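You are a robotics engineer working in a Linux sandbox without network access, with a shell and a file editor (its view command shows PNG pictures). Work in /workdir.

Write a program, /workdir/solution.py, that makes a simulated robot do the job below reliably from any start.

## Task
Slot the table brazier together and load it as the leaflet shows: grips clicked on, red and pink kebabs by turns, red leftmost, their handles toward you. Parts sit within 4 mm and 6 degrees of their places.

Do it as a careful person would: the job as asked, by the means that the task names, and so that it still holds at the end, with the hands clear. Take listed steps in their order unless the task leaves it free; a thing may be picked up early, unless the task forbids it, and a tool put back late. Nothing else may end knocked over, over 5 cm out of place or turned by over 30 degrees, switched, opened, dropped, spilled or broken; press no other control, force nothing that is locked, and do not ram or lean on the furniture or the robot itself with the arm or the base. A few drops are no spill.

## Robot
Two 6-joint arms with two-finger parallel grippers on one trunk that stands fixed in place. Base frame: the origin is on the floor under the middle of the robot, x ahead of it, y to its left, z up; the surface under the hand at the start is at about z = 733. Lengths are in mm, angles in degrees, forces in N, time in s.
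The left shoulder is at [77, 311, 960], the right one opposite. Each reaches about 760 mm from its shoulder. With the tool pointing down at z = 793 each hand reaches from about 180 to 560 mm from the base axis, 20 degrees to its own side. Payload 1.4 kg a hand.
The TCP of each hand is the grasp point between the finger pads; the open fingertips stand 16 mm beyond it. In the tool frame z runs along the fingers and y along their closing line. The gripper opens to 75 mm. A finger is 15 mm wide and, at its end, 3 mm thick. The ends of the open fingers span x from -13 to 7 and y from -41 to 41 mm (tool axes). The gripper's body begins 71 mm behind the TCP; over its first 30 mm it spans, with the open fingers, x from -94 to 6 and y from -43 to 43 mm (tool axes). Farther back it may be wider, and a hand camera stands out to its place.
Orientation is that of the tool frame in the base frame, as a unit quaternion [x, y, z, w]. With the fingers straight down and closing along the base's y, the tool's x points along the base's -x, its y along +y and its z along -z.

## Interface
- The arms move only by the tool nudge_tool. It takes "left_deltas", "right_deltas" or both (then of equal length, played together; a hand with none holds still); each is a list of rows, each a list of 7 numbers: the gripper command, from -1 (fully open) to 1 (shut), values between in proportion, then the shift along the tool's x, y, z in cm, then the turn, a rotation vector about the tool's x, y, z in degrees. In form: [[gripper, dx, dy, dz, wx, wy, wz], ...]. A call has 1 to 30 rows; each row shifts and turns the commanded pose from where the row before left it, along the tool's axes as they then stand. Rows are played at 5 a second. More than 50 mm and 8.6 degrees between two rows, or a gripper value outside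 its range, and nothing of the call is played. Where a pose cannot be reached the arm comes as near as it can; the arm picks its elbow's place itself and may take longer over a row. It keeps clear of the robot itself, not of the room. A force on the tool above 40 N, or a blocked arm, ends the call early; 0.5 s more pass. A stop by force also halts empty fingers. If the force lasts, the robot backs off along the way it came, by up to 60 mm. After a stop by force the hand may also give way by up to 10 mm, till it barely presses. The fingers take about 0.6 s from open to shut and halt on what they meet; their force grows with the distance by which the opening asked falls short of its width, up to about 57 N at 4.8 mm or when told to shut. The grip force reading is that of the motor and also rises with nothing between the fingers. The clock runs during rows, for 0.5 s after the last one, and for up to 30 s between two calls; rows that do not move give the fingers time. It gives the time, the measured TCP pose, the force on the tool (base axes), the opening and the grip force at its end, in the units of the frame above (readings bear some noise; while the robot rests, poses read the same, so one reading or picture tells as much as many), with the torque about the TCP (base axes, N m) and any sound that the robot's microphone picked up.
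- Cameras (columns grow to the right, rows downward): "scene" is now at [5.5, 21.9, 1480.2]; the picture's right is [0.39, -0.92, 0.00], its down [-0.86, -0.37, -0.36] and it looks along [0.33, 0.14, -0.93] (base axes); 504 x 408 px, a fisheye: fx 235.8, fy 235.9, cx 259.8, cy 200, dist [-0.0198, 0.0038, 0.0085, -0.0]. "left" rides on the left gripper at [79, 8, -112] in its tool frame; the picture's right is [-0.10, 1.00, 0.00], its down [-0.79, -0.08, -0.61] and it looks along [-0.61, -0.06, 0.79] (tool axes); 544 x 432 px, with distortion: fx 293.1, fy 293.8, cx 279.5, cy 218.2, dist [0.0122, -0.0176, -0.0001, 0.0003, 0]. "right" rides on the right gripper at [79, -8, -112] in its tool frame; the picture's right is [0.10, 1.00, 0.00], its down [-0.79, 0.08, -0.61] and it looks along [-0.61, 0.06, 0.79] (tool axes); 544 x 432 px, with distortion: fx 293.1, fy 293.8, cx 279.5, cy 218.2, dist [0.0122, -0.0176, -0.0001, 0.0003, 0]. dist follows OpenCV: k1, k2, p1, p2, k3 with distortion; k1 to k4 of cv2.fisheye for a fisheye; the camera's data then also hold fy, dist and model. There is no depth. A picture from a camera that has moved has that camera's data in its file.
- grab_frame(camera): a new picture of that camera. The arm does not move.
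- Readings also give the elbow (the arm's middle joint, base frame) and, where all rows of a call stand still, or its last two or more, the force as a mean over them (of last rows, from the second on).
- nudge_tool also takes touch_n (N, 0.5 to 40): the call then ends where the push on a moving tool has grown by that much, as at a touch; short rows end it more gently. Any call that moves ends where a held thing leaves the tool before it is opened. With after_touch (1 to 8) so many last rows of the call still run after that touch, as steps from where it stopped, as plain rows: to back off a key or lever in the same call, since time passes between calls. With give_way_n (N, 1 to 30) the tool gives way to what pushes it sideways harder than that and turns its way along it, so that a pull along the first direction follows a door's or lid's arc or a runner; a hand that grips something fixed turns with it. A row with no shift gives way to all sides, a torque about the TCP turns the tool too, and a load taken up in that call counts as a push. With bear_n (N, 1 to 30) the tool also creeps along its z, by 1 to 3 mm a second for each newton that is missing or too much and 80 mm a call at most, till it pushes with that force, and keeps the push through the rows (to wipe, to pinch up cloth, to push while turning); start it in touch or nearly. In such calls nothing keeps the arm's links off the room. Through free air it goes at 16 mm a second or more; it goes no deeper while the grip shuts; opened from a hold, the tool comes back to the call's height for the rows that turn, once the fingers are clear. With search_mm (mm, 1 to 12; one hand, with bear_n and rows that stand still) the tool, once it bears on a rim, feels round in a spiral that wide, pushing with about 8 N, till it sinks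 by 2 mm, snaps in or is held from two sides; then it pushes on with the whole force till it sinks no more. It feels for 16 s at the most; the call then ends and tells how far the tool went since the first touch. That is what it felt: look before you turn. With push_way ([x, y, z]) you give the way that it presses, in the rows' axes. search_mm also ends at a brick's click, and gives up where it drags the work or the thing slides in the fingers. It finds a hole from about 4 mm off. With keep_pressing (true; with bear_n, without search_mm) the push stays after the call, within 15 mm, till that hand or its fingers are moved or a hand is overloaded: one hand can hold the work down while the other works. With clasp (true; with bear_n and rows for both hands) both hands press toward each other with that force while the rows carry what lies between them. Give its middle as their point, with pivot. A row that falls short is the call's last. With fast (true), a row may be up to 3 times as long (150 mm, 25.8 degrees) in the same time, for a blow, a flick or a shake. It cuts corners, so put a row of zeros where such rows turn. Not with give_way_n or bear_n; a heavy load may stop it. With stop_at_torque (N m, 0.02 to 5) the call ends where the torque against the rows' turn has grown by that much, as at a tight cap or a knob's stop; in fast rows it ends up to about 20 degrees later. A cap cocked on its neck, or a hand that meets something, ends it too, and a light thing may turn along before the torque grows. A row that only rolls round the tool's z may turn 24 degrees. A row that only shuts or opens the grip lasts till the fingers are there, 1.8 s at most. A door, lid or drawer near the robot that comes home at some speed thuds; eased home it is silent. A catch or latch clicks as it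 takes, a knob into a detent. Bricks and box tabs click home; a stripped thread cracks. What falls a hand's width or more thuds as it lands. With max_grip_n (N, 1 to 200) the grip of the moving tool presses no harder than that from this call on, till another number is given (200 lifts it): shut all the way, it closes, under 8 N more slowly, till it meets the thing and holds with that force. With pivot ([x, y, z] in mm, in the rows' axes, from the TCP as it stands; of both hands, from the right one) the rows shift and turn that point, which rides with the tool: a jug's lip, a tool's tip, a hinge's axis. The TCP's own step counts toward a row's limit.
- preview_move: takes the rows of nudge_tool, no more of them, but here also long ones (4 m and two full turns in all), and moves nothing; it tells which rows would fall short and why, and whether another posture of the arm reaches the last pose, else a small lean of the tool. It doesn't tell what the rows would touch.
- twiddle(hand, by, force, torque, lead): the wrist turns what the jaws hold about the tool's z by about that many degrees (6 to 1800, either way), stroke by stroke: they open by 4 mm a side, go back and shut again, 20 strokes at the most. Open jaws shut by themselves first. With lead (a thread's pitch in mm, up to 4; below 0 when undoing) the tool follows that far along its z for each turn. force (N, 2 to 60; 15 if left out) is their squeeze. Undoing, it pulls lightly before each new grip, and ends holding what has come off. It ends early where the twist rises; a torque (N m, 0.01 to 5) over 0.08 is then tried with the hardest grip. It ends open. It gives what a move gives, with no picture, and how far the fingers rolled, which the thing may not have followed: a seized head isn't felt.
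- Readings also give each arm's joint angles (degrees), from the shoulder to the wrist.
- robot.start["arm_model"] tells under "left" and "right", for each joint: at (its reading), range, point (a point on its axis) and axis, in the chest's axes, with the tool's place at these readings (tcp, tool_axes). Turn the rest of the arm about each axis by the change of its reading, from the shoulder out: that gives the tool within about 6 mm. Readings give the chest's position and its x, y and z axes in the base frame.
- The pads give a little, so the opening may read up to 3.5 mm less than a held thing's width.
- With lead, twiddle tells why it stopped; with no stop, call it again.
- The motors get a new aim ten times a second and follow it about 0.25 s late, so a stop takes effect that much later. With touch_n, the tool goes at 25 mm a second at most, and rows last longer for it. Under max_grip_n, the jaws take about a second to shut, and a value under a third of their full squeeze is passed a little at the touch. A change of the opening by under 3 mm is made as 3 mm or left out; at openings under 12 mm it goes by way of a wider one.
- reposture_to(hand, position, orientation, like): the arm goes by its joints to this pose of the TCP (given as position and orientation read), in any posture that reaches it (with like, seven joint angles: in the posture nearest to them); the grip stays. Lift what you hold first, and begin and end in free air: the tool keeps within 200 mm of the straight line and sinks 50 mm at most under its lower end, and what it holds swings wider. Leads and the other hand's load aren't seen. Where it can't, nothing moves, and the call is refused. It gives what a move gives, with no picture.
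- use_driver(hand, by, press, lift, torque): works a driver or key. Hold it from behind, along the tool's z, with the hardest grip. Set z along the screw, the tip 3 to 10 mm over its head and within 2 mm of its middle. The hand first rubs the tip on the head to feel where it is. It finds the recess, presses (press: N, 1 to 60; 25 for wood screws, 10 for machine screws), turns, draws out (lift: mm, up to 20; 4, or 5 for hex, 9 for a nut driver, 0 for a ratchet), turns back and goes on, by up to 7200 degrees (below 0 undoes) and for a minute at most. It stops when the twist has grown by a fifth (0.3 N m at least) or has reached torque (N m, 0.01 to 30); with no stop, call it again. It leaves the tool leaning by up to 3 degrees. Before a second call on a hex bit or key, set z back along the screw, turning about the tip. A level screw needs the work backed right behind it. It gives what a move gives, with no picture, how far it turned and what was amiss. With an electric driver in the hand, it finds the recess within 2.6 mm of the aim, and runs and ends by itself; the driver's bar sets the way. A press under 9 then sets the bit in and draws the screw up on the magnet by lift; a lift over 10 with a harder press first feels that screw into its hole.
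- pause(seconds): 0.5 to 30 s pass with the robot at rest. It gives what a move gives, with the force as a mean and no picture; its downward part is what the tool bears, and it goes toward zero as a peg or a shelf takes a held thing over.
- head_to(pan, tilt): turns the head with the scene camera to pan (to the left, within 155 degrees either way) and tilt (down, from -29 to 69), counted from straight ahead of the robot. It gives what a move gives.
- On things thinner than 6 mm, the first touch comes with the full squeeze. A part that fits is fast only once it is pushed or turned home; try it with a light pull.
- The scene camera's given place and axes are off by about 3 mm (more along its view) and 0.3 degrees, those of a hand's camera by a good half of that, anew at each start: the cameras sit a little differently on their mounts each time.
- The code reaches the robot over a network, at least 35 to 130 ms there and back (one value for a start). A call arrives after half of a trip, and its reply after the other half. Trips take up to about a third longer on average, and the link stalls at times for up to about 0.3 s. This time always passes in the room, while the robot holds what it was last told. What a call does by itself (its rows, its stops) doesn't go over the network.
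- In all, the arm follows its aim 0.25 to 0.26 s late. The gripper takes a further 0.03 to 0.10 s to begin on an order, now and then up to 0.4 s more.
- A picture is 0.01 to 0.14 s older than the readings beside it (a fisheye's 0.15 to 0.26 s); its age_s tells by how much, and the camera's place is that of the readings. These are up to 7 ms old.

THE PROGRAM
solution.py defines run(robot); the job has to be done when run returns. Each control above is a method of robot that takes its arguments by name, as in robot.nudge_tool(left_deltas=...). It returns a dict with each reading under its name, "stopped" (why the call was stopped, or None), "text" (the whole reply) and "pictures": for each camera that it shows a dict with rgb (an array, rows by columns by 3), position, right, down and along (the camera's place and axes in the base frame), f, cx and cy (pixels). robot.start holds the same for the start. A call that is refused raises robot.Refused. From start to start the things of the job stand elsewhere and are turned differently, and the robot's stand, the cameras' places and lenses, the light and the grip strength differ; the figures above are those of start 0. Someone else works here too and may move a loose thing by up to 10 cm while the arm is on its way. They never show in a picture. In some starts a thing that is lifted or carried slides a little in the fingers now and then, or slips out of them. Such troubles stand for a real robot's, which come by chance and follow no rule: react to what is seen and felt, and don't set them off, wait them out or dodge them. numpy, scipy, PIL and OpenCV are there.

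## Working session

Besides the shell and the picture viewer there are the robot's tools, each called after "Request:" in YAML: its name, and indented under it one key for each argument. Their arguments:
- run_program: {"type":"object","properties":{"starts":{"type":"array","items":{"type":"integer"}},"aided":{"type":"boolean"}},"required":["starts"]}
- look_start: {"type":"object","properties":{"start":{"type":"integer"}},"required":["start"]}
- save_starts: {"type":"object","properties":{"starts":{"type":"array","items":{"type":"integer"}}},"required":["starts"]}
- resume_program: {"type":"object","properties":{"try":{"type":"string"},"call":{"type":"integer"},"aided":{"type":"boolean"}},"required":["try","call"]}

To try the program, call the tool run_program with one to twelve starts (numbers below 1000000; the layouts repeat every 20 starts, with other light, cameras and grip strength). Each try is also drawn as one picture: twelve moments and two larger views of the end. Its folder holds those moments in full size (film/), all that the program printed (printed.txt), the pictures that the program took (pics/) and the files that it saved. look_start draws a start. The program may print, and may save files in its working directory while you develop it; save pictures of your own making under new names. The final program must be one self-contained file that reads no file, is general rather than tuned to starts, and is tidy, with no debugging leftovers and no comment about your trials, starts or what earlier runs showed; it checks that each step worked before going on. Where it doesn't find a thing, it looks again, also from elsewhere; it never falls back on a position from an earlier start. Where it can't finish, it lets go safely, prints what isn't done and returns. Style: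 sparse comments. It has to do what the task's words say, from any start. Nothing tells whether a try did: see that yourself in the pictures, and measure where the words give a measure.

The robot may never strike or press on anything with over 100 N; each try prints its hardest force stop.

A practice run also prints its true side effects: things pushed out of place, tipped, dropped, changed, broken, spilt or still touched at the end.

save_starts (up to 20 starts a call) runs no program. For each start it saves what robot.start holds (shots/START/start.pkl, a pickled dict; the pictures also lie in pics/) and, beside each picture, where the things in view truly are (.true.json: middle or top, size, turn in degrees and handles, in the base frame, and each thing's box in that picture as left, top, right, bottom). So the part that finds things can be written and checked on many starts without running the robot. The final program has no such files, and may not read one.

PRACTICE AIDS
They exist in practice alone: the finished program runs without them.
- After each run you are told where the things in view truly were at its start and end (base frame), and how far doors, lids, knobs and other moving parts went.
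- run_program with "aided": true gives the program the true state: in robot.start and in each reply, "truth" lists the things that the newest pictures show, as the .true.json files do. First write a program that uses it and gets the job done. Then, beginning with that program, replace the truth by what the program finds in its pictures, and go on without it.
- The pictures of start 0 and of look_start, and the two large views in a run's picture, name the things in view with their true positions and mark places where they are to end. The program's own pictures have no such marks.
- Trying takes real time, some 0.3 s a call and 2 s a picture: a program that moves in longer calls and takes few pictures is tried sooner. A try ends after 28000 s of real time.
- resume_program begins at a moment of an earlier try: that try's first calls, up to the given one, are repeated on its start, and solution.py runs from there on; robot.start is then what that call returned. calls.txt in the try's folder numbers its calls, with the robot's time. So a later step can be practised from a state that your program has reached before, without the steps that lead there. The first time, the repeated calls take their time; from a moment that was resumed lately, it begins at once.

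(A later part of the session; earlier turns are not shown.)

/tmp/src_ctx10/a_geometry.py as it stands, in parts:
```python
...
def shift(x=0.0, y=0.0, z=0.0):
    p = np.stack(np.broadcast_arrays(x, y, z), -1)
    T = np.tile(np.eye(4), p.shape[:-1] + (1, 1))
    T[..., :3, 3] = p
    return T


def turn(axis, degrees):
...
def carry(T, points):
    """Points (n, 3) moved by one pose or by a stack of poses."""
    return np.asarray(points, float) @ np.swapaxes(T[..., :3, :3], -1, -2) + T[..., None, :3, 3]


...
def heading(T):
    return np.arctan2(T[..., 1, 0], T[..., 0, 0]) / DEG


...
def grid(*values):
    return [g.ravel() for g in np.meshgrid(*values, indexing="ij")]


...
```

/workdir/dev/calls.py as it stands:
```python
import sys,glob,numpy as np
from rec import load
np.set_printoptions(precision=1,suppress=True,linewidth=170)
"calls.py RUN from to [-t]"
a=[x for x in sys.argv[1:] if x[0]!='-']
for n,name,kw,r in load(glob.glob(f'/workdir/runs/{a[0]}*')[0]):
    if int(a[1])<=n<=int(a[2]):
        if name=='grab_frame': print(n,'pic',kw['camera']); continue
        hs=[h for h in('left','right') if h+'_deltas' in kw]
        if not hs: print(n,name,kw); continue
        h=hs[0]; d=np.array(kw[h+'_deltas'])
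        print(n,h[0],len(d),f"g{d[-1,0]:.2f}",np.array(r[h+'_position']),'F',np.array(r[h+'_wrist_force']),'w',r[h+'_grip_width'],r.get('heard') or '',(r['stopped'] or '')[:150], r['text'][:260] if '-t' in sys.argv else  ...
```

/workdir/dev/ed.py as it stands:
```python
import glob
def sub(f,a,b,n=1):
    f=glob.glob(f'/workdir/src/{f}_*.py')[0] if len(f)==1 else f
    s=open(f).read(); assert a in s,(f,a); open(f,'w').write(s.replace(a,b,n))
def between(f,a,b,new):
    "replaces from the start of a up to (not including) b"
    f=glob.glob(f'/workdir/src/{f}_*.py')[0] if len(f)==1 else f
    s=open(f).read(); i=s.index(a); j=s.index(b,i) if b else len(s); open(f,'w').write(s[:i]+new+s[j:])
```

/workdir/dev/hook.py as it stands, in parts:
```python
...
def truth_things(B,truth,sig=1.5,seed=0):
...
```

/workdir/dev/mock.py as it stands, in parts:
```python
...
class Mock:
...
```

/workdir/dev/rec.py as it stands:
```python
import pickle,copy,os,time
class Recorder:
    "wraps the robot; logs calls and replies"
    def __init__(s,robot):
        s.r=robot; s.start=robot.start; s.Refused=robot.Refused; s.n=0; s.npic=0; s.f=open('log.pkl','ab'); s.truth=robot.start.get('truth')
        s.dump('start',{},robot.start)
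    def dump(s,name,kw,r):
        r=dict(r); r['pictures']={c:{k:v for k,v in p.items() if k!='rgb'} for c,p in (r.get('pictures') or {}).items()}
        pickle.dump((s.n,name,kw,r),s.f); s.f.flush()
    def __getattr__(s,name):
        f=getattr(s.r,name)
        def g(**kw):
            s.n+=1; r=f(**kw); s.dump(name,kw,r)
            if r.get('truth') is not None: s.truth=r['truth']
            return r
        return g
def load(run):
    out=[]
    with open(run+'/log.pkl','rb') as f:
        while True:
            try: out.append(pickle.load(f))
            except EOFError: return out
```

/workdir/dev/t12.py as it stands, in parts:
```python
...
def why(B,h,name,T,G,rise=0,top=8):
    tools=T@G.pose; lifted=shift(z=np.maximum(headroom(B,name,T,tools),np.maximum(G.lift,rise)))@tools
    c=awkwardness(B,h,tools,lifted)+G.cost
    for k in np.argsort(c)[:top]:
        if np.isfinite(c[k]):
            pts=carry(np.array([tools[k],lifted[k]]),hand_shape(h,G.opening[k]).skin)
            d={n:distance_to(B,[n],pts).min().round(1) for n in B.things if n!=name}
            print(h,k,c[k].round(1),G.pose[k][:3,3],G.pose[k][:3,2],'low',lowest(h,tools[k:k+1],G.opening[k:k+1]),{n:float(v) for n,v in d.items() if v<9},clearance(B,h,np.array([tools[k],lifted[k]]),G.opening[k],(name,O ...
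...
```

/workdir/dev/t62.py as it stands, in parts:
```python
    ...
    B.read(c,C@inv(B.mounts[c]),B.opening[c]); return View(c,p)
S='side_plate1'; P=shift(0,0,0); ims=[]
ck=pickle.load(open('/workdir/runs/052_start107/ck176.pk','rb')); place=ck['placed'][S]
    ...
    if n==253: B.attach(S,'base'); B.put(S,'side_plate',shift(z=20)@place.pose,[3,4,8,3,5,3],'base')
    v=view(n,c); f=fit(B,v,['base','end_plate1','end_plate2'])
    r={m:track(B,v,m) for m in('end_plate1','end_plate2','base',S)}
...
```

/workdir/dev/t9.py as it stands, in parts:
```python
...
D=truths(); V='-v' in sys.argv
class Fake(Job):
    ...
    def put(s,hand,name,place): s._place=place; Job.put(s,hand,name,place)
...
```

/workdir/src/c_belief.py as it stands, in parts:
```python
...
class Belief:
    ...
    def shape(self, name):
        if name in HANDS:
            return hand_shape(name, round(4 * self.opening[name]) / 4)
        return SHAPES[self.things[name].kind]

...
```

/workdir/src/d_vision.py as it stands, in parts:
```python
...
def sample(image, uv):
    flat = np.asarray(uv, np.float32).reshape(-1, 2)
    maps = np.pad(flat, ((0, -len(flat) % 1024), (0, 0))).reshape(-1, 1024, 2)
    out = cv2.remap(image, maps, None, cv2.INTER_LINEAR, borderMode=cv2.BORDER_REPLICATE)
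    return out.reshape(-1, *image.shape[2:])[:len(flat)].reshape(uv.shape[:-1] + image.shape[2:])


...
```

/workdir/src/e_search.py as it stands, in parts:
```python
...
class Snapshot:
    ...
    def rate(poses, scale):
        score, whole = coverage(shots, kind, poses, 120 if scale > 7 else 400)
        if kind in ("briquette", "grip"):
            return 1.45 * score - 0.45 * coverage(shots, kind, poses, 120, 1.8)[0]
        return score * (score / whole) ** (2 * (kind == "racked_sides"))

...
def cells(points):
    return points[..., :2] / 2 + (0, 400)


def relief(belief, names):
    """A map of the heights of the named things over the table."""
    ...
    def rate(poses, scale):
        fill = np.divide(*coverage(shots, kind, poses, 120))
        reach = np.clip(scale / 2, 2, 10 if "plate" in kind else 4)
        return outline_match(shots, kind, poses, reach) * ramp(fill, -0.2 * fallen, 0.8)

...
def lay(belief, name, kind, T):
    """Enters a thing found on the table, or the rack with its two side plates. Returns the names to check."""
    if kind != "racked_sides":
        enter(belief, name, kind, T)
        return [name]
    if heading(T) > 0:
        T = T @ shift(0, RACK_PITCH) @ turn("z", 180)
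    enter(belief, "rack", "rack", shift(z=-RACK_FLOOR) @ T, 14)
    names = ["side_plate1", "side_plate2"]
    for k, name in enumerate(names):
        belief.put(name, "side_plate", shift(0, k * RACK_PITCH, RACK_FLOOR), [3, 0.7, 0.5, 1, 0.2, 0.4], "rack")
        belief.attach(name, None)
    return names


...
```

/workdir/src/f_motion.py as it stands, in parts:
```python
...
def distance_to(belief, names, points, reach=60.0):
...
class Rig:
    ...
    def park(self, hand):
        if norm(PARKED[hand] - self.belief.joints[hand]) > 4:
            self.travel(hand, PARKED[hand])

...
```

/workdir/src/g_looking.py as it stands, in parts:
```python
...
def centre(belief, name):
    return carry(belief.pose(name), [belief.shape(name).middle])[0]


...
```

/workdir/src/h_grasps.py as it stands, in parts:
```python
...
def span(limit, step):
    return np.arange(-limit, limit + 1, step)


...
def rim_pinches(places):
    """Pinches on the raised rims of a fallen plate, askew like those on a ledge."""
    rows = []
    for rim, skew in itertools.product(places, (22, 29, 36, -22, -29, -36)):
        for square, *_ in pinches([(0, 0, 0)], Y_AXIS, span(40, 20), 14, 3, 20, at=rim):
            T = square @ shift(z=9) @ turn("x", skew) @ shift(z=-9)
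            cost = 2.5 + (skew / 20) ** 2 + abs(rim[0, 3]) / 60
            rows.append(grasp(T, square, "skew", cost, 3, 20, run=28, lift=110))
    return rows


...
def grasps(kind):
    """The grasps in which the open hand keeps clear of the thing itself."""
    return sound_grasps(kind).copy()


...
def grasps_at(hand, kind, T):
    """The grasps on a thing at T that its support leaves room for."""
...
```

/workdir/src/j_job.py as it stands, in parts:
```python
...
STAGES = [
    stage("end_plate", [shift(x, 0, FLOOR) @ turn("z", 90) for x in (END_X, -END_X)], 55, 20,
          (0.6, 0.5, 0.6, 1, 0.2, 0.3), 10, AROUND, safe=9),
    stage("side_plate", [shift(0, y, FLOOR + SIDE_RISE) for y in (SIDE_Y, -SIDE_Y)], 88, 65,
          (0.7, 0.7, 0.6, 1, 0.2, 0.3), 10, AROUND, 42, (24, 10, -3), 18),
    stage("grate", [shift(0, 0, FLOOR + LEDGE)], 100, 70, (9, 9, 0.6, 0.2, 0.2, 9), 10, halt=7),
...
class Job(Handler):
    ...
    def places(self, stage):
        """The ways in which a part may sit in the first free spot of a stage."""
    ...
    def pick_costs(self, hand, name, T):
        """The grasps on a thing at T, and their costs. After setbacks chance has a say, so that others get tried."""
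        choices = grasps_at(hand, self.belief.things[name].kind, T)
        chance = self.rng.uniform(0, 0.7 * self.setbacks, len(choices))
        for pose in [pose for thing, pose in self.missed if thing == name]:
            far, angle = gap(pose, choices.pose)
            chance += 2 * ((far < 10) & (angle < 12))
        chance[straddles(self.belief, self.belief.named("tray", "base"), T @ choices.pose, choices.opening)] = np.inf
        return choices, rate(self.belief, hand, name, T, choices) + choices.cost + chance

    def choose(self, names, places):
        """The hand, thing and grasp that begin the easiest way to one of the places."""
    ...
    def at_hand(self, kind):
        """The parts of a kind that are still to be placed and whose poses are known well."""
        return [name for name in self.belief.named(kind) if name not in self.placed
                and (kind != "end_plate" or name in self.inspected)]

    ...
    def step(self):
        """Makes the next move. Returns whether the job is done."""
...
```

View /workdir/v/o.png

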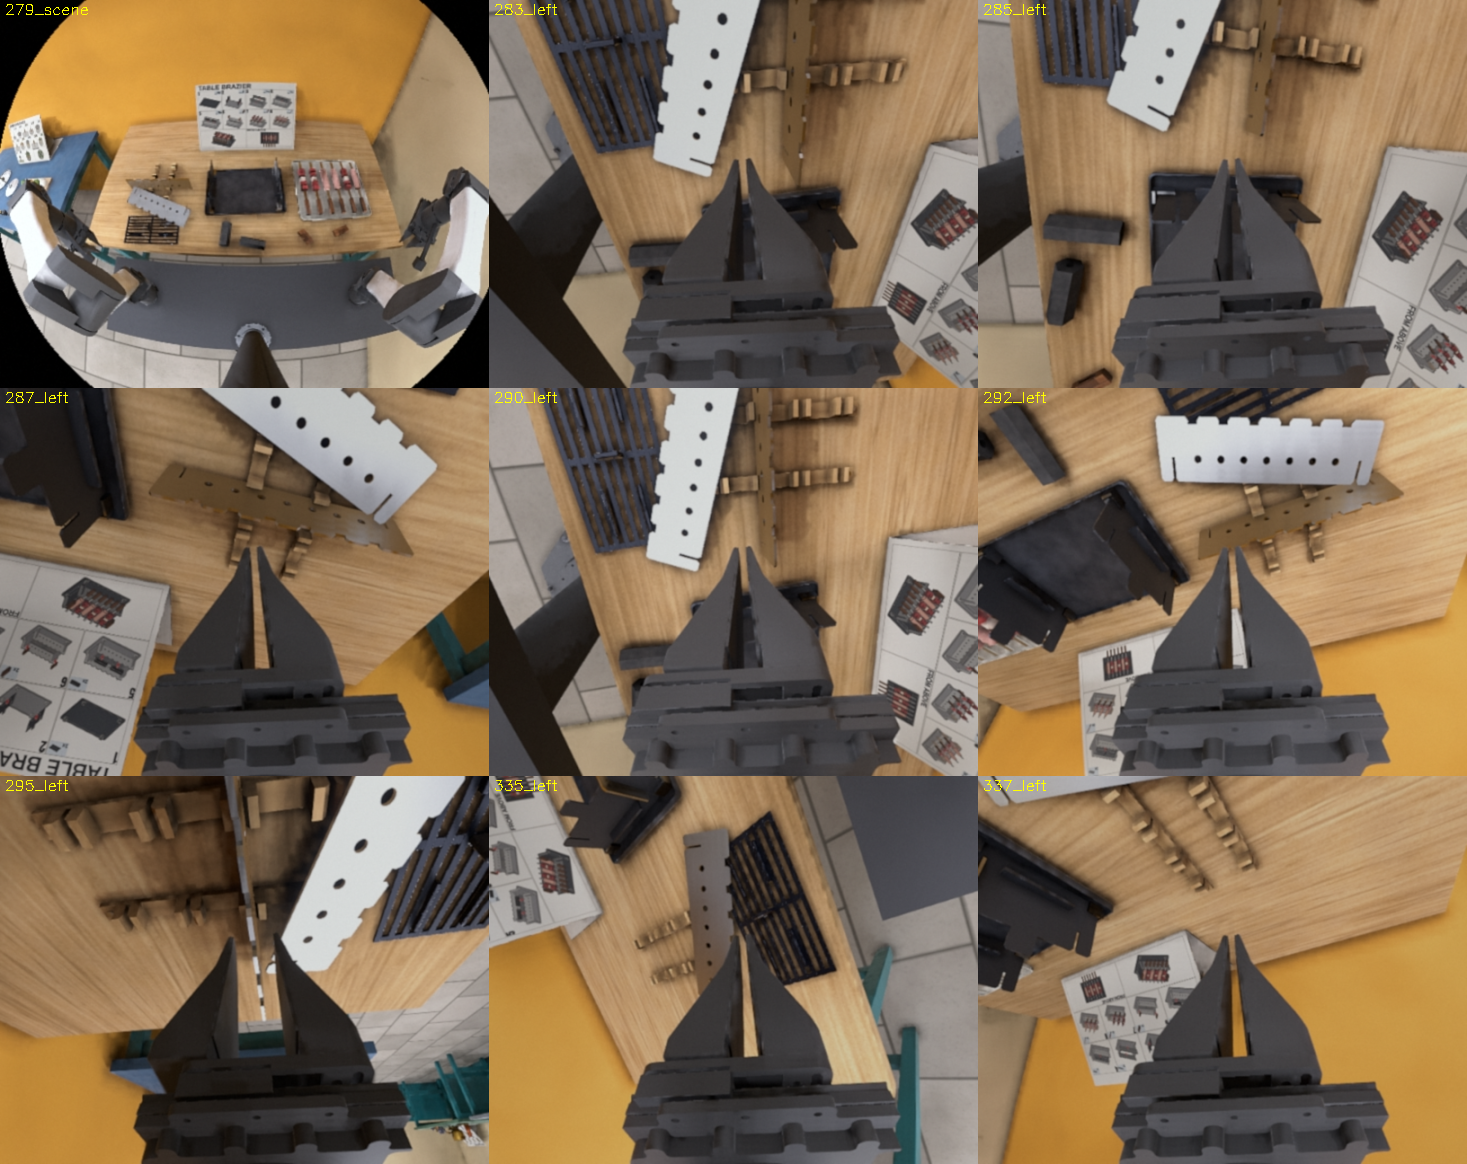

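```bash
cd /workdir/dev; cat t54.py; cat t12.py; grep -A17 -- "--- 9" ../truths.txt | cut -c1-120
```

```text
# mock: whole job with one part dropped in an odd pose when it is first due
import sys; A=sys.argv[1:]; sys.argv[1:]=[a for a in A if a=='-v']
from t9 import *
mode=A[0]
for s in [int(a) for a in A[1:] if a[0]!='-']:
    R=Fake(Mock(s)); B=R.belief; truth_things(B,D[s]); R.pics=0; R.story=''; t=time.time(); R.calibrated=set(HANDS); R.inspected=set(B.things)
    rng=np.random.default_rng(s); done=False
    try:
        for k in HANDS: R.park(k)
        for k in range(70):
            due=next(filter(R.places,STAGES),None)
            if not done and due and due.kind==dict(up='grip',flat='side_plate',rack='side_plate')[mode] and not any(map(B.held,HANDS)):
                done=True; n=R.at_hand(due.kind)[0]; sh=B.shape(n)
                for _ in range(500):
                    x,y,a=rng.uniform((280,-200,0),(520,400,360))
                    T=grounded(sh,shift(x,y)@turn('z',a)@turn('x',180 if mode=='up' else 90))
                    if mode=='rack':
                        T=shift(z=22)@grounded(sh,shift(*centre(B,'rack')[:2])@turn('z',a)@turn('x',90)@shift(z=-37))
                        for m in R.at_hand('side_plate')[1:]: R.placed[m]=p=R.places(due)[0]; B.put(m,'side_plate',p.pose,[.2]*6,'base')
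                        break
                    if floor_room(B,set(B.things)-{n},carry(T,sh.skin)).min()>5: break
                B.put(n,due.kind,T,[.2]*6); R.story+=f'[{x:.0f},{y:.0f},{a:.0f}]'
            if done and (not due or STAGES.index(due)>[st.kind for st in STAGES].index(KINDS[n])): break
            if R.step(): break
        else: R.story+='LOOP'
    except Exception as e:
        R.story+=f' !!{e!r}'
        if V:
            import traceback; from t12 import why
            print([f'{f.name}:{f.lineno}' for f in traceback.extract_tb(e.__traceback__)])
            for h in HANDS:
                G=grasps_at(h,'side_plate',B.pose(n)); G=G[G.style=='ends']; print(h,rate(B,h,n,B.pose(n),G).round(1),R.pick_costs(h,n,B.pose(n))[1][-16:].round(1),clearance(B,h,B.pose(h))); why(B,h,n,B.pose(n),G,top=2)
    print(s,R.story,f'{time.time()-t:.0f}s',flush=True)
from mock import *
from j_job import *
def load(run,n):
    R=Job(Mock(19)); R.__dict__.update(pickle.load(open(glob.glob(f'/workdir/runs/{run}*/ck{n}.pk')[0],'rb'))); return R
import glob
def why(B,h,name,T,G,rise=0,top=8):
    tools=T@G.pose; lifted=shift(z=np.maximum(headroom(B,name,T,tools),np.maximum(G.lift,rise)))@tools
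    c=awkwardness(B,h,tools,lifted)+G.cost
    for k in np.argsort(c)[:top]:
        if np.isfinite(c[k]):
            pts=carry(np.array([tools[k],lifted[k]]),hand_shape(h,G.opening[k]).skin)
            d={n:distance_to(B,[n],pts).min().round(1) for n in B.things if n!=name}
            print(h,k,c[k].round(1),G.pose[k][:3,3],G.pose[k][:3,2],'low',lowest(h,tools[k:k+1],G.opening[k:k+1]),{n:float(v) for n,v in d.items() if v<9},clearance(B,h,np.array([tools[k],lifted[k]]),G.opening[k],(name,OTHER[h]),{},12,12))
if __name__=='__main__':
    R=load('021',205); B=R.belief; name='briquette1'
    for h in HANDS:
        why(B,h,name,B.pose(name),grasps_at(h,'briquette',B.pose(name)),top=3)
        for p in R.places(STAGES[3]): why(B,h,name,B.pose('base')@p.pose,grasps('briquette'),90,4)
--- 9 [274.5, 441.2, 982.4] [347.2, -188.5, 952.2] [-13.5, 63.6] [0.0, -0.2, 959.9] [  14.7  -14.6 1485.5]
   brazier base [524.0, 94.0, 747.0] [300.0, 205.0, 29.0] 172.0 0 [733.0, 762.0] 
   brazier end plate [550.0, 380.0, 801.0] [180.0, 32.0, 125.0] -90.0 0 [739.0, 864.0] 
   brazier end plate [701.0, 368.0, 744.0] [180.0, 32.0, 125.0] -15.0 99 [719.0, 770.0] 
   charcoal briquette [302.0, 96.0, 749.0] [86.0, 36.0, 31.0] -4.0 0 [733.0, 764.0] 
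   charcoal briquette [398.0, -73.0, 749.0] [86.0, 36.0, 31.0] -175.0 0 [733.0, 764.0] 
   coal grate [313.0, 384.0, 749.0] [229.0, 118.0, 32.0] -87.0 0 [733.0, 765.0] 
   lamb cube kebab [500.0, -198.0, 751.0] [28.0, 250.0, 28.0] -88.0 0 [737.0, 765.0] 
   lamb cube kebab [501.0, -245.0, 751.0] [28.0, 250.0, 28.0] -88.0 0 [737.0, 765.0] 
   lamb cube kebab [506.0, -386.0, 751.0] [28.0, 250.0, 28.0] -88.0 0 [737.0, 765.0] 
   minced kebab [503.0, -292.0, 751.0] [28.0, 250.0, 28.0] -88.0 0 [737.0, 765.0] 
   minced kebab [504.0, -339.0, 751.0] [28.0, 250.0, 28.0] -88.0 0 [737.0, 765.0] 
   minced kebab [507.0, -433.0, 751.0] [28.0, 250.0, 28.0] -88.0 0 [737.0, 765.0] 
   notched side plate [440.0, 380.0, 776.0] [280.0, 3.0, 75.0] -90.0 0 [739.0, 814.0] 
   notched side plate [495.0, 380.0, 776.0] [280.0, 3.0, 75.0] -90.0 0 [739.0, 814.0] 
   wooden carrying grip [293.0, -184.0, 739.0] [60.0, 13.0, 26.0] 33.0 90 [733.0, 746.0] 
   wooden carrying grip [311.0, -321.0, 739.0] [60.0, 13.0, 26.0] 110.0 90 [733.0, 746.0] 
--- 10 [255.3, 469.0, 990.7] [322.6, -91.2, 951.1] [21.0, 46.4] [0.1, -0.0, 960.1] [  28.8   28.8 1507.1]
```

```bash
cd /workdir/dev; cat > t66.py <<'EOF'
# mock: side plate lying on the rack as in 051_start109
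import sys; A=sys.argv[1:]; sys.argv[1:]=[]
from t9 import *
from t12 import why
for tilt_ in (90,100,108):
    R=Fake(Mock(9)); B=R.belief; truth_things(B,D[9]); R.pics=0; R.story=''; R.calibrated=set(HANDS); R.inspected=set(B.things)
    for k in HANDS: R.park(k)
    B.put('base','base',shift(484,47,TABLE)@turn('z',92),[.1]*6)
    for n in ('end_plate1','end_plate2','side_plate2'):
        R.placed[n]=p=R.places(next(filter(R.places,STAGES)))[0]; B.put(n,KINDS[n],p.pose,[.2]*6,'base')
    n='side_plate1'; T=shift(408,373,754+(tilt_==90)*3)@turn('z',-110)@turn('x',tilt_)@shift(z=-37.5); B.put(n,'side_plate',T,[.2]*6)
    print('tilt',tilt_,distance_to(B,['rack'],carry(T,B.shape(n).skin)).min(),distance_to(B,['grate'],carry(T,B.shape(n).skin)).min())
    for h in HANDS:
        G=grasps_at(h,'side_plate',T); c=R.pick_costs(h,n,T)[1]; print(h,np.isfinite(G.cost).sum(),np.sort(c)[:5]); why(B,h,n,T,G,top=4)
    try:
        for k in range(10):
            if len(R.placed)==4: break
            R.step()
    except Exception as e: R.story+=repr(e)
    print(R.story)
EOF
python3 t66.py 2>&1 | cut -c1-200
```

```text
tilt 90 0.5 10.5
left 176 [8.1 8.4 8.4 8.4 8.5]
left 326 7.0 [ 0.   3.4 76.3] [ 0.  -0.4 -0.9] low [9.3] {'grate': 4.5} [ 3.5 12. ]
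left 327 7.0 [-0.5  3.4 76.3] [ 0.3 -0.4 -0.9] low [9.3] {'grate': 1.0} [ 1. 12.]
left 335 7.2 [-0.3  4.4 75.8] [ 0.3 -0.5 -0.8] low [9.2] {'grate': 6.199999809265137} [ 6.2 12. ]
left 334 7.2 [ 0.   4.4 75.9] [ 0.  -0.5 -0.9] low [9.2] {'grate': 6.199999809265137} [ 6.2 12. ]
right 176 [inf inf inf inf inf]
LSetback('no way there')
tilt 100 -1.1748657 1.0109863
left 66 [inf inf inf inf inf]
right 66 [inf inf inf inf inf]
LSetback('no way there')
tilt 108 -0.108947754 -0.34753418
left 72 [10.  10.4  inf  inf  inf]
left 94 8.7 [ 0.2  5.3 -0.2] [-0.5 -0.6  0.6] low [16.2] {'rack': 5.699999809265137} [ 5.7 12. ]
left 182 9.2 [-59.8   5.3  -0.2] [-0.5 -0.6  0.6] low [16.2] {'rack': 6.0} [ 6. 12.]
right 72 [inf inf inf inf inf]
LSetback('no way there')
```

```bash
cd /workdir/runs; for d in 0[3-5]*; do if grep -q "DROP\|TOPPLE" $d/dev.log 2>/dev/null; then continue; fi; s=$(grep -h "slipped" $d/printed.txt 2>/dev/null | cut -d' ' -f1 | tr '\n' ' '); n=$(wc -l < $d/calls.txt); echo "$d $n $s"; done | awk '$2>150' | column -c 200
```

```text
bash: column: command not found
```

```bash
cd /workdir/runs; for d in 0[2-5]*; do if grep -q "DROP\|TOPPLE" $d/dev.log 2>/dev/null; then continue; fi; s=$(grep -h "slipped" $d/printed.txt 2>/dev/null | cut -d' ' -f1 | tr '\n' ' '); n=$(wc -l < $d/calls.txt); echo "$d $n $s"; done | awk '$2>150' | paste - - -
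```

```text
020_start19 192 	021_start19 205 	022_start19 253 
023_start19 323 	028_start27 408 	029_start27 702 
030_start27 503 	031_start27 415 	035_start22 520 
035_start36 571 pink_kebab1 	036_start22 343 	037_start22 391 
038_start22 420 	039_start22 460 	040_start29 680 
040_start37 372 	040_start38 231 	041_start46 527 
042_start23 540 	042_start40 440 briquette1 briquette1 	043_start31 516 
043_start34 473 	043_start56 281 	043_start78 532 
044_start21 590 	044_start30 431 red_kebab2 red_kebab2 	044_start35 576 
044_start47 311 end_plate1 	044_start57 523 	044_start76 532 pink_kebab2 
045_start30 368 red_kebab2 red_kebab3 	046_start62 243 side_plate2 	049_start82 224 
050_start82 241 side_plate1 side_plate1 	051_start100 523 	051_start101 687 
051_start102 535 	051_start103 566 	051_start104 543 briquette2 
051_start105 595 	051_start106 658 	051_start107 732 red_kebab1 red_kebab2 
051_start108 503 	051_start109 314 end_plate2 side_plate1 	052_start102 466 
052_start105 626 	052_start107 560 	052_start109 637 
053_start65 376 	053_start67 687 briquette2 grip2 pink_kebab3 	053_start76 316 
053_start77 551 		bash: 027_start7/calls.txt: No such file or directory
```

```bash
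cd /workdir/dev; for r in 048 049 050; do echo == $r; python3 lg.py ${r}_start82 | awk '/TOPPLE/{f=1} f' | cut -c1-170 | head -32; done; ls ../bak
```

```text
== 048
  TOPPLE [239.9 516.6 741.8 6.5 -42.2 -157.4]
  !! f_motion.Setback: toppled carry_on:32
  fallen side_plate1 [236.7 521.5 863.3] 3 [247. 505. 735. 18. -117. -118.] 0.84
CK 134 E1 clock 257 t=208
  choose ('left', 'side_plate2') flat [0.9 0. 60.9 179.4 0. -14.1] 0.8
  at grasp [0.2 -0.2 0.5]
  closed 3.0 [-0.4 -0.5 0.3 -0.2 -0.1 -0.1]
  in hand 3.0 [-0.7 -0. 0.3 -0. -0.2 0.1]
CK 142 E1 clock 274 t=222
  put side_plate2 left ('side_plate', 0) [0.5 inf]
  blind [-0.4 1.3 71.1 0.3 0.2 -0.1]
  mouth [-2.3 2. 70.7 0.4 -0. -0.2] [0.6 0.2 0.4 0.1 0.2 0.1]
  dip (0, 0) [-0. -0.2 53. 0. 0.1 0.2] [0.2 0.1 -2. ]
  down [2. -0.6 -1. -0.2 -0.1 0.2] [0.4 1.9 1.9]
  placed [0.2 -0. -0.4 0.2 -0.1 0. ]
CK 161 S2 clock 305 t=265
  choose ('left', 'side_plate1') ends [-18. 16.3 34. 90. 0. 0. ] 13.8
  at grasp [-0.1 1. 3.4]
  closed 67.3 [0.9 -4.5 2.3 1.2 -0.4 -0. ]
  !! f_motion.Lost: lost sight of side_plate1 fetch:323 pick:85 confirm:27
  fallen side_plate1 [230.9 541.4 797. ] 3 [246. 505. 735. 18. -118. -117.] 0.83
CK 188 S2 clock 352 t=304
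  choose ('left', 'side_plate1') ends [58. 16.6 34. 90. 0. 0. ] 16.5
  at grasp [-1.4 0.2 2.6]
  closed 66.6 [-1.9 -0.4 -0.7 0.1 -0.7 0.3]
  !! f_motion.Setback: side_plate1 did not come along fetch:323 pick:84
  fallen side_plate1 [232.9 540.4 736.8] 3 [238. 515. 736. 14. -122. -119.] 0.71 [238. 515. 736. 14. -122. -119.] 0.71 [238. 515. 736. 14. -121. -119.] 0.70 [237. 514. 73
CK 209 S2 clock 388 t=337
  choose ('left', 'side_plate1') ends [-18. 16.5 34. 90. 0. 0. ] 14.6
  at grasp [-0.6 0.1 4. ]
  closed 0.0 [-0.1 -5. 0.4 1.3 -0.5 -0.4]
  !! f_motion.Setback: missed side_plate1 fetch:323 pick:80 seize:19 seize:76
== 049
== 050
solution_041.py
solution_051.py
src_ctx10
src_ctx12
src_ctx13a
src_ctx14a
src_ctx14b
src_ctx16a
```

```bash
cd /workdir/dev; for r in 049 050; do echo == $r; python3 lg.py ${r}_start82 | cut -c1-170 | head -32; done; python3 calls.py 048_start82 161 176 | cut -c1-170; python3 calls.py 048_start82 190 200 | cut -c1-200;  python3 calls.py 049_start82 161 200 | cut -c1-200; cat ../runs/050_start82/solution.py | head -5
```

```text
== 049
CK 161 S2 clock 305 t=78
  choose ('left', 'side_plate1') ends [-18. 16.3 34. 90. 0. 0. ] 13.8
  at grasp [-0.4 0.3 2.1]
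  closed 0.0 [-1.2 1.7 0.5 -0.3 -0.5 -0.1]
  !! f_motion.Setback: missed side_plate1 fetch:323 pick:80 seize:18 seize:76
CK 177 S2 clock 337 t=103
  choose ('left', 'side_plate1') ends [20. 16.3 34. 90. 0. 0. ] 14.6
  at grasp [-0.5 0.2 1.6]
  closed 0.0 [-1. 1.8 0.2 -0.5 -0.5 0.3]
  !! f_motion.Setback: missed side_plate1 fetch:323 pick:80 seize:18 seize:76
CK 192 S2 clock 360 S1:27/3 t=122
  choose ('left', 'side_plate1') ends [-56. 16.3 34. 90. 0. 0. ] 15.8
  at grasp [-1. 0.4 2.2]
  closed 0.0 [-1.8 2.5 0.7 -0.6 -0.5 -0. ]
  !! f_motion.Setback: missed side_plate1 fetch:323 pick:80 seize:18 seize:76
CK 209 S2 clock 385 S1:18/6 t=142
  choose ('left', 'side_plate1') ends [-56. 16.6 34. 90. 0. 0. ] 18.8
  at grasp [0.3 -0. 1.7]
  closed 0.0 [-1. 2.3 0.6 -0.6 -0.2 -0.1]
  !! f_motion.Setback: missed side_plate1 fetch:323 pick:80 seize:18 seize:76
CK 224 S2 clock 409 t=164
CK 224 end t=164
== 050
CK 161 S2 clock 305 g2:200/69/90 t=0
  choose ('left', 'side_plate1') ends [-18. 16.3 34. 90. 0. 0. ] 13.8
  at grasp [-0.8 0.1 4. ]
  closed 11.5 [-1.2 1.9 -0.2 -0.5 -0.4 -0.1]
  !! f_motion.Setback: missed side_plate1 fetch:323 pick:80 seize:18 seize:76
CK 176 S2 clock 336 S1:27/1 t=31
  choose ('left', 'side_plate1') ends [20. 16.3 34. 90. 0. 0. ] 14.6
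  at grasp [-1. -0.3 5.4]
  closed 70.3 [-1.1 -1.2 -0.4 0.8 -0.7 0.1]
  !! f_motion.Lost: lost sight of side_plate1 fetch:323 pick:85 confirm:27
  fallen side_plate1 [222.8 561.3 797.2] 3 [236. 525. 736. 20. -117. -116.] 0.81
CK 204 S2 clock 381 t=80
  choose ('left', 'side_plate1') ends [20. 16.3 34. 90. 0. 0. ] 15.0
  at grasp [-2.1 0.5 4.8]
  closed 11.5 [-3.6 -1.9 0.2 0.7 -1.5 -0.3]
  !! f_motion.Setback: missed side_plate1 fetch:323 pick:80 seize:18 seize:76
CK 217 S2 clock 406 S1:21/0 t=103
  choose ('left', 'side_plate1') ends [58. 16.7 34. 90. 0. 0. ] 16.0
  at grasp [-1.5 -1.1 0.5]
  closed 67.0 [-1.8 0.5 -5.5 0.2 -0.1 -0.1]
  !! f_motion.Setback: side_plate1 did not come along fetch:323 pick:84
  fallen side_plate1 [214.8 572. 762.5] 3 [224. 536. 734. 19. -116. -119.] 0.72 [224. 536. 734. 19. -116. -119.] 0.73 [224. 536. 734. 18. -116. -119.] 0.73 [261. 549. 734
CK 241 S2 clock 441 t=139
CK 241 end t=139
161 pic right
162 r 24 g0.89 [ 165.5 -395.9 1002.8] F [-0.4  0.9 -2.7] w 3.3   
163 l 1 g-1.00 [387.8  29.6 888. ] F [ 3.  -4.1  0. ] w 74.7   
164 l 21 g-1.00 [253.2 553.  786.9] F [-1.3 -2.2  1.1] w 74.7   
165 pic left
166 l 2 g-1.00 [253.1 550.1 783.5] F [-2.6 -0.6  1.9] w 74.7   
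167 l 3 g-1.00 [254.3 551.1 763.9] F [-0.2  0.2  2.4] w 74.7   
168 l 3 g-1.00 [252.9 552.8 752. ] F [-0.1 -4.1 12.5] w 74.4   
169 l 1 g1.00 [252.6 556.3 754.5] F [-0.4  1.7  4.6] w 67.3  stopped in row 1 (left hand): the force on the tool passed its limit at 40 N (the readings are from after the
170 l 10 g1.00 [250.7 552.2 817.6] F [ 2.6  2.3 -1.5] w 0.0   
171 pic left
172 pic scene
173 l 3 g1.00 [250.5 549.2 816.6] F [-1.1 -1.8 -0.9] w 0.0   
174 l 1 g0.57 [251.7 549.8 817.1] F [ 0.6  0.3 -0.4] w 15.9   
175 l 8 g0.57 [252.3 546.2 867.5] F [ 0.9 -0.7 -2.5] w 15.9   
176 l 9 g0.57 [ 137.7  416.9 1003.3] F [2.2 0.4 1.8] w 15.9   
190 l 18 g-1.00 [180.7 529.3 783.5] F [ 0.3 -1.2  2.6] w 74.4   
191 pic left
192 l 3 g-1.00 [179.9 529.3 763.5] F [-0.7 -0.3  2.2] w 74.4   
193 l 3 g-1.00 [178.3 529.9 751.6] F [ 2.1 -3.3 13.6] w 74.4   
194 l 1 g1.00 [177.8 529.5 751.8] F [ 2.4  0.2 10.7] w 66.6   
195 l 10 g1.00 [177.4 528.5 755.4] F [1.3 0.6 0.3] w 41.8  stopped in row 3 (left hand): the force on the tool passed its limit at 40 N (the readings are from after the stop); the commanded pose is no
196 l 3 g1.00 [176.2 527.5 753.6] F [-0.4 -1.7  3. ] w 0.0   
197 l 1 g0.57 [176.2 525.9 754. ] F [1.2 1.3 3.5] w 15.9   
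198 l 8 g0.57 [176.  523.7 802.4] F [ 0.4 -0.4 -3. ] w 15.9   
199 l 9 g0.57 [ 139.2  419.1 1000.4] F [ 0.4 -0.6 -2.2] w 15.9   
200 head_to {'pan': 0, 'tilt': 58}
162 r 24 g0.89 [ 165.5 -395.6 1002.4] F [-0.6  0.  -1.1] w 3.3   
163 l 1 g-1.00 [387.9  29.6 888. ] F [ 3.5 -3.4  0. ] w 74.7   
164 l 21 g-1.00 [252.8 552.9 787.1] F [-0.2  0.4  1.4] w 74.7   
165 pic left
166 l 2 g-1.00 [253.3 550.6 783.9] F [-1.3 -0.2  1.8] w 74.7   
167 l 3 g-1.00 [254.2 550.1 762.6] F [-2.5 -1.1  2.7] w 74.7   
168 l 2 g-1.00 [254.5 551.8 765. ] F [ 2.1  2.4 -2.2] w 74.7   
169 l 3 g-1.00 [252.9 551.9 752.3] F [ 2.5 -0.6  9.2] w 74.4   
170 l 1 g1.00 [252.7 549.5 752.8] F [-0.8 -2.3 11.5] w 0.0   
171 l 1 g-1.00 [249.2 565.5 755.2] F [-3.   3.9 15. ] w 74.4   
172 l 2 g-1.00 [253.4 552.  765.8] F [ 1.7  3.3 -2. ] w 74.7   
173 l 3 g-1.00 [254.  550.1 784.5] F [ 0.3  0.8 -2.4] w 74.7   
174 l 9 g-1.00 [255.5 548.7 834.6] F [-0.6  1.1 -3.1] w 74.7   
175 l 9 g-1.00 [ 138.7  418.4 1002.5] F [1.  2.2 0.9] w 74.7   
176 head_to {'pan': 0, 'tilt': 58}
177 pic scene
178 l 1 g-1.00 [ 138.7  418.3 1002.4] F [0.2 1.4 0.4] w 74.7   
179 l 10 g-1.00 [217.5 538.6 783.9] F [-1.5 -0.2  1.4] w 74.7   
180 pic left
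181 l 2 g-1.00 [220.3 530.9 784.9] F [ 0.9  2.2 -2.1] w 74.7   
182 pic left
183 l 3 g-1.00 [218.1 530.4 763.1] F [-0.3  0.1  1.9] w 74.7   
184 l 3 g-1.00 [218.4 531.6 752. ] F [-0.7 -3.5 12.5] w 74.7   
185 l 1 g1.00 [218.5 529.3 752.6] F [-0.4 -2.2 12.8] w 0.0   
186 l 1 g-1.00 [216.2 518.9 754.3] F [ 2.9 -3.7 15.2] w 74.4   
187 l 2 g-1.00 [220.7 527.7 765.2] F [ 0.9  1.1 -2.8] w 74.7   
188 l 3 g-1.00 [218.7 533.4 784.6] F [ 1.4  2.1 -1.6] w 74.7   
189 l 9 g-1.00 [220.7 533.8 835.2] F [ 0.7  0.1 -2. ] w 74.7   
190 l 9 g-1.00 [ 139.   416.5 1002. ] F [0.5 0.7 0.4] w 74.7   
191 head_to {'pan': 0, 'tilt': 58}
192 pic scene
193 l 1 g-1.00 [ 138.9  416.5 1002. ] F [ 1.1 -0.6 -0.6] w 74.7   
194 l 11 g-1.00 [291.3 552.  784.2] F [-2.7 -2.   0.6] w 74.7   
195 pic left
196 l 2 g-1.00 [281.7 568.4 784.3] F [-3.2 -3.9  1.4] w 74.7   
197 pic left
198 l 2 g-1.00 [280.5 570.  785. ] F [ 0.8  1.  -1.8] w 74.7   
199 l 3 g-1.00 [278.2 569.3 763. ] F [ 3.3  4.1 -2.5] w 74.7   
200 l 2 g-1.00 [280.4 569.8 765.8] F [ 1.5  2.4 -2.8] w 74.7   
import sys,os; sys.path[:0]=['/workdir/src','/workdir/dev']
import traceback
from j_job import *
from hook import *
notes(); watch(Watcher)
```

```bash
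cd /workdir/dev; python3 - <<'EOF'
from ed import *
sub('/workdir/dev/t66.py',"sys.argv[1:]=[]","sys.argv[1:]=['-v']")
sub('/workdir/dev/t66.py',"R.story+=repr(e)","R.story+=repr(e)+str([f'{f.name}:{f.lineno}' for f in __import__('traceback').extract_tb(e.__traceback__)])")
EOF
python3 t66.py 2>&1 | cut -c1-200
```

```text
tilt 90 0.5 10.5
left 176 [8.1 8.4 8.4 8.4 8.5]
left 326 7.0 [ 0.   3.4 76.3] [ 0.  -0.4 -0.9] low [9.3] {'grate': 4.5} [ 3.5 12. ]
left 327 7.0 [-0.5  3.4 76.3] [ 0.3 -0.4 -0.9] low [9.3] {'grate': 1.0} [ 1. 12.]
left 335 7.2 [-0.3  4.4 75.8] [ 0.3 -0.5 -0.8] low [9.2] {'grate': 6.199999809265137} [ 6.2 12. ]
left 334 7.2 [ 0.   4.4 75.9] [ 0.  -0.5 -0.9] low [9.2] {'grate': 6.199999809265137} [ 6.2 12. ]
right 176 [inf inf inf inf inf]
>> put briquette2 left ('briquette', 0) [inf inf]
>> relay [235.9  -9.4 748.7   0.1  -0.2  88.4] [0.7 3.4 1.8 0.8 0.7 0.8 0.8 0.8] 0.7369698520621359
LSetback('no way there')['<module>:18', 'step:400', 'carry_on:313', 'relay:293', 'lower:170', 'go:265', 'travel:255']
tilt 100 -1.1748657 1.0109863
left 66 [inf inf inf inf inf]
right 66 [inf inf inf inf inf]
>> put briquette2 left ('briquette', 0) [inf inf]
>> relay [244.7   5.2 748.7   0.1  -0.2 108.1] [0.7 3.4 1.7 0.7 0.7 3.6 0.7 0.7] 0.7321994991793832
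LSetback('no way there')['<module>:18', 'step:400', 'carry_on:313', 'relay:293', 'lower:170', 'go:265', 'travel:255']
tilt 108 -0.108947754 -0.34753418
left 72 [10.  10.4  inf  inf  inf]
left 94 8.7 [ 0.2  5.3 -0.2] [-0.5 -0.6  0.6] low [16.2] {'rack': 5.699999809265137} [ 5.7 12. ]
left 182 9.2 [-59.8   5.3  -0.2] [-0.5 -0.6  0.6] low [16.2] {'rack': 6.0} [ 6. 12.]
right 72 [inf inf inf inf inf]
>> put briquette2 left ('briquette', 0) [inf inf]
>> relay [259.7   1.7 748.7   0.1  -0.2  97.7] [3.4 1.7 0.7 0.7 0.7 0.8 0.8 0.7] 0.7368471385100905
LSetback('no way there')['<module>:18', 'step:400', 'carry_on:313', 'relay:293', 'lower:170', 'go:265', 'travel:255']
```

```bash
cd /workdir/dev; cat > t66.py <<'EOF'
# mock: side plate lying on the rack in many poses; share that can be taken to its place
import sys; A=sys.argv[1:]; sys.argv[1:]=[a for a in A if a=='-v']
from t9 import *
from t12 import why
def rest(B,n,T):
    "lets a flat plate rock down on whatever is below"
    sh=B.shape(n); P=np.column_stack(grid(np.linspace(-140,140,57),0,np.linspace(0,75,16))); H=relief(B,set(B.things)-{n}); c=carry(T,[(0,0,37)])[0]
    a,b=grid(span(60,2),span(24,2)); Ts=shift(*c)@turn('z',heading(T))@turn('y',b)@turn('x',a)@turn('z',-heading(T))@shift(*-c)@T
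    X=carry(Ts,P); low=(X[...,2]-1.5-TABLE-sample(H,cells(X))).min(1); Ts=shift(z=-low)@Ts
    return Ts[np.argmin(carry(Ts,[(0,0,37)])[:,0,2])]
tot=ok=0
for s in [int(a) for a in A if a[0]!='-']:
    R=Fake(Mock(s)); B=R.belief; truth_things(B,D[s]); R.pics=0; R.story=''; R.calibrated=set(HANDS); R.inspected=set(B.things)
    for k in HANDS: R.park(k)
    while len(R.placed)<3: R.step()
    for k in HANDS: R.park(k)
    n=R.at_hand('side_plate')[0]; rng=np.random.default_rng(s); o=centre(B,n); out=''
    for k in range(12):
        x,y,a=rng.normal(0,(45,45,20)); T=rest(B,n,shift(o[0]+x-20,o[1]+y-20,800)@turn('z',a+rng.choice((90,-90)))@turn('x',90)@shift(z=-37.5))
        B.put(n,'side_plate',T,[.2]*6); h=carry(T,B.shape(n).corners)[:,2].max()-TABLE
        try: R.choose([n],R.places(STAGES[1])); r='ok'
        except Setback: r='--'
        tot+=h>8; ok+=r=='ok'; out+=f'{r}{h:.0f}/{np.arccos(abs(T[2,1]))/DEG:.0f} '
    print(s,out,flush=True)
print(ok,tot)
EOF
(OMP_NUM_THREADS=1 python3 t66.py 9 2 5 11 > /tmp/a.txt 2>&1 & OMP_NUM_THREADS=1 python3 t66.py 14 17 3 8 > /tmp/b.txt 2>&1; wait); cat /tmp/a.txt /tmp/b.txt | cut -c1-200
```

```text
9 ok25/0 ok25/0 ok25/0 --25/0 ok25/0 ok46/8 ok69/44 ok25/0 ok114/24 ok34/6 ok25/0 ok25/0 
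2 --104/24 ok25/0 ok25/0 ok104/47 ok27/2 ok138/25 ok25/0 ok39/7 ok147/32 ok25/0 ok45/6 ok25/0 
5 ok132/22 ok25/0 ok25/0 ok101/41 ok131/19 ok67/10 ok25/0 ok155/36 ok34/2 ok40/8 --128/27 --42/13 
11 ok25/0 ok25/0 ok25/0 ok25/0 ok25/0 ok25/0 --35/16 ok25/0 --31/6 ok25/0 ok25/0 ok25/0 
42 48
14 ok25/0 ok25/0 ok25/0 ok25/0 ok25/0 ok48/20 ok25/0 ok25/0 ok25/0 ok25/0 ok25/0 ok25/0 
17 ok25/0 ok32/14 ok25/0 ok118/24 ok25/0 ok25/0 ok45/4 ok148/31 ok48/20 ok25/0 ok25/0 ok25/0 
3 ok116/60 ok25/0 ok40/11 ok25/0 --41/28 ok25/0 ok25/0 ok42/8 ok25/0 ok25/0 ok151/41 --46/8 
8 ok37/3 ok39/4 ok25/0 ok25/0 ok25/0 --60/28 ok172/52 ok25/0 ok48/8 ok25/0 ok41/6 ok35/10 
45 48
```

```bash
cd /workdir/dev; python3 - <<'EOF'
from ed import *
sub('j','''After setbacks chance has a say, so that others get tried."""''','''After setbacks, tighter ones are allowed and chance has a say."""''')
sub('j','''        return choices, rate(self.belief, hand, name, T, choices) + choices.cost + chance
''','''        margin = max(2.5 - 0.7 * self.setbacks, 0.3)
        return choices, rate(self.belief, hand, name, T, choices, 0, margin, 2 * margin - 3) + choices.cost + chance
''')
sub('h','(22, 29, 36, -22, -29, -36)','(22, 29, 36, 43, -22, -29, -36, -43)')
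sub('/workdir/dev/t66.py',"        try: R.choose([n],R.places(STAGES[1])); r='ok'\n        except Setback: r='--'","        r='--'\n        for R.setbacks in (0,4):\n            try: R.choose([n],R.places(STAGES[1])); r='ok'[:1+(R.setbacks==0)]; break\n            except Setback: pass")
sub('/workdir/dev/t66.py',"ok+=r=='ok'","ok+=r!='--'")
EOF
(OMP_NUM_THREADS=1 python3 t66.py 9 2 5 11 > /tmp/a.txt 2>&1 & OMP_NUM_THREADS=1 python3 t66.py 14 17 3 8 > /tmp/b.txt 2>&1; wait); cat /tmp/a.txt /tmp/b.txt | cut -c1-200; python3 -c "
from mock import *
from j_job import *
for k in ('side_plate','end_plate'):
    G=grasps(k); G=G[G.style=='skew']; print(k,len(G),np.unique(gap(G.pose,G.held)[1].round(),return_counts=True))"
```

```text
9 ok25/0 ok25/0 ok25/0 ok25/0 ok25/0 ok46/8 ok69/44 ok25/0 ok114/24 ok34/6 ok25/0 ok25/0 
2 ok104/24 ok25/0 ok25/0 ok104/47 ok27/2 ok138/25 ok25/0 ok39/7 ok147/32 ok25/0 ok45/6 ok25/0 
5 ok132/22 ok25/0 ok25/0 ok101/41 ok131/19 ok67/10 ok25/0 ok155/36 ok34/2 ok40/8 ok128/27 o42/13 
11 ok25/0 ok25/0 ok25/0 ok25/0 ok25/0 ok25/0 ok35/16 ok25/0 ok31/6 ok25/0 ok25/0 ok25/0 
48 48
14 ok25/0 ok25/0 ok25/0 ok25/0 ok25/0 ok48/20 ok25/0 ok25/0 ok25/0 ok25/0 ok25/0 ok25/0 
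17 ok25/0 ok32/14 ok25/0 ok118/24 ok25/0 ok25/0 ok45/4 ok148/31 ok48/20 ok25/0 ok25/0 ok25/0 
3 ok116/60 ok25/0 ok40/11 ok25/0 ok41/28 ok25/0 ok25/0 ok42/8 ok25/0 ok25/0 ok151/41 o46/8 
8 ok37/3 ok39/4 ok25/0 ok25/0 ok25/0 ok60/28 ok172/52 ok25/0 ok48/8 ok25/0 ok41/6 ok35/10 
48 48
side_plate 448 (array([22., 29., 36., 43.]), array([128, 128,  96,  96]))
end_plate 966 (array([ 0.,  5., 10., 15., 20., 22., 25., 29., 30., 35., 36., 43.]), array([ 24,  48,  48,  48,  48, 166,  48, 160,  48,  48, 140, 140]))
```

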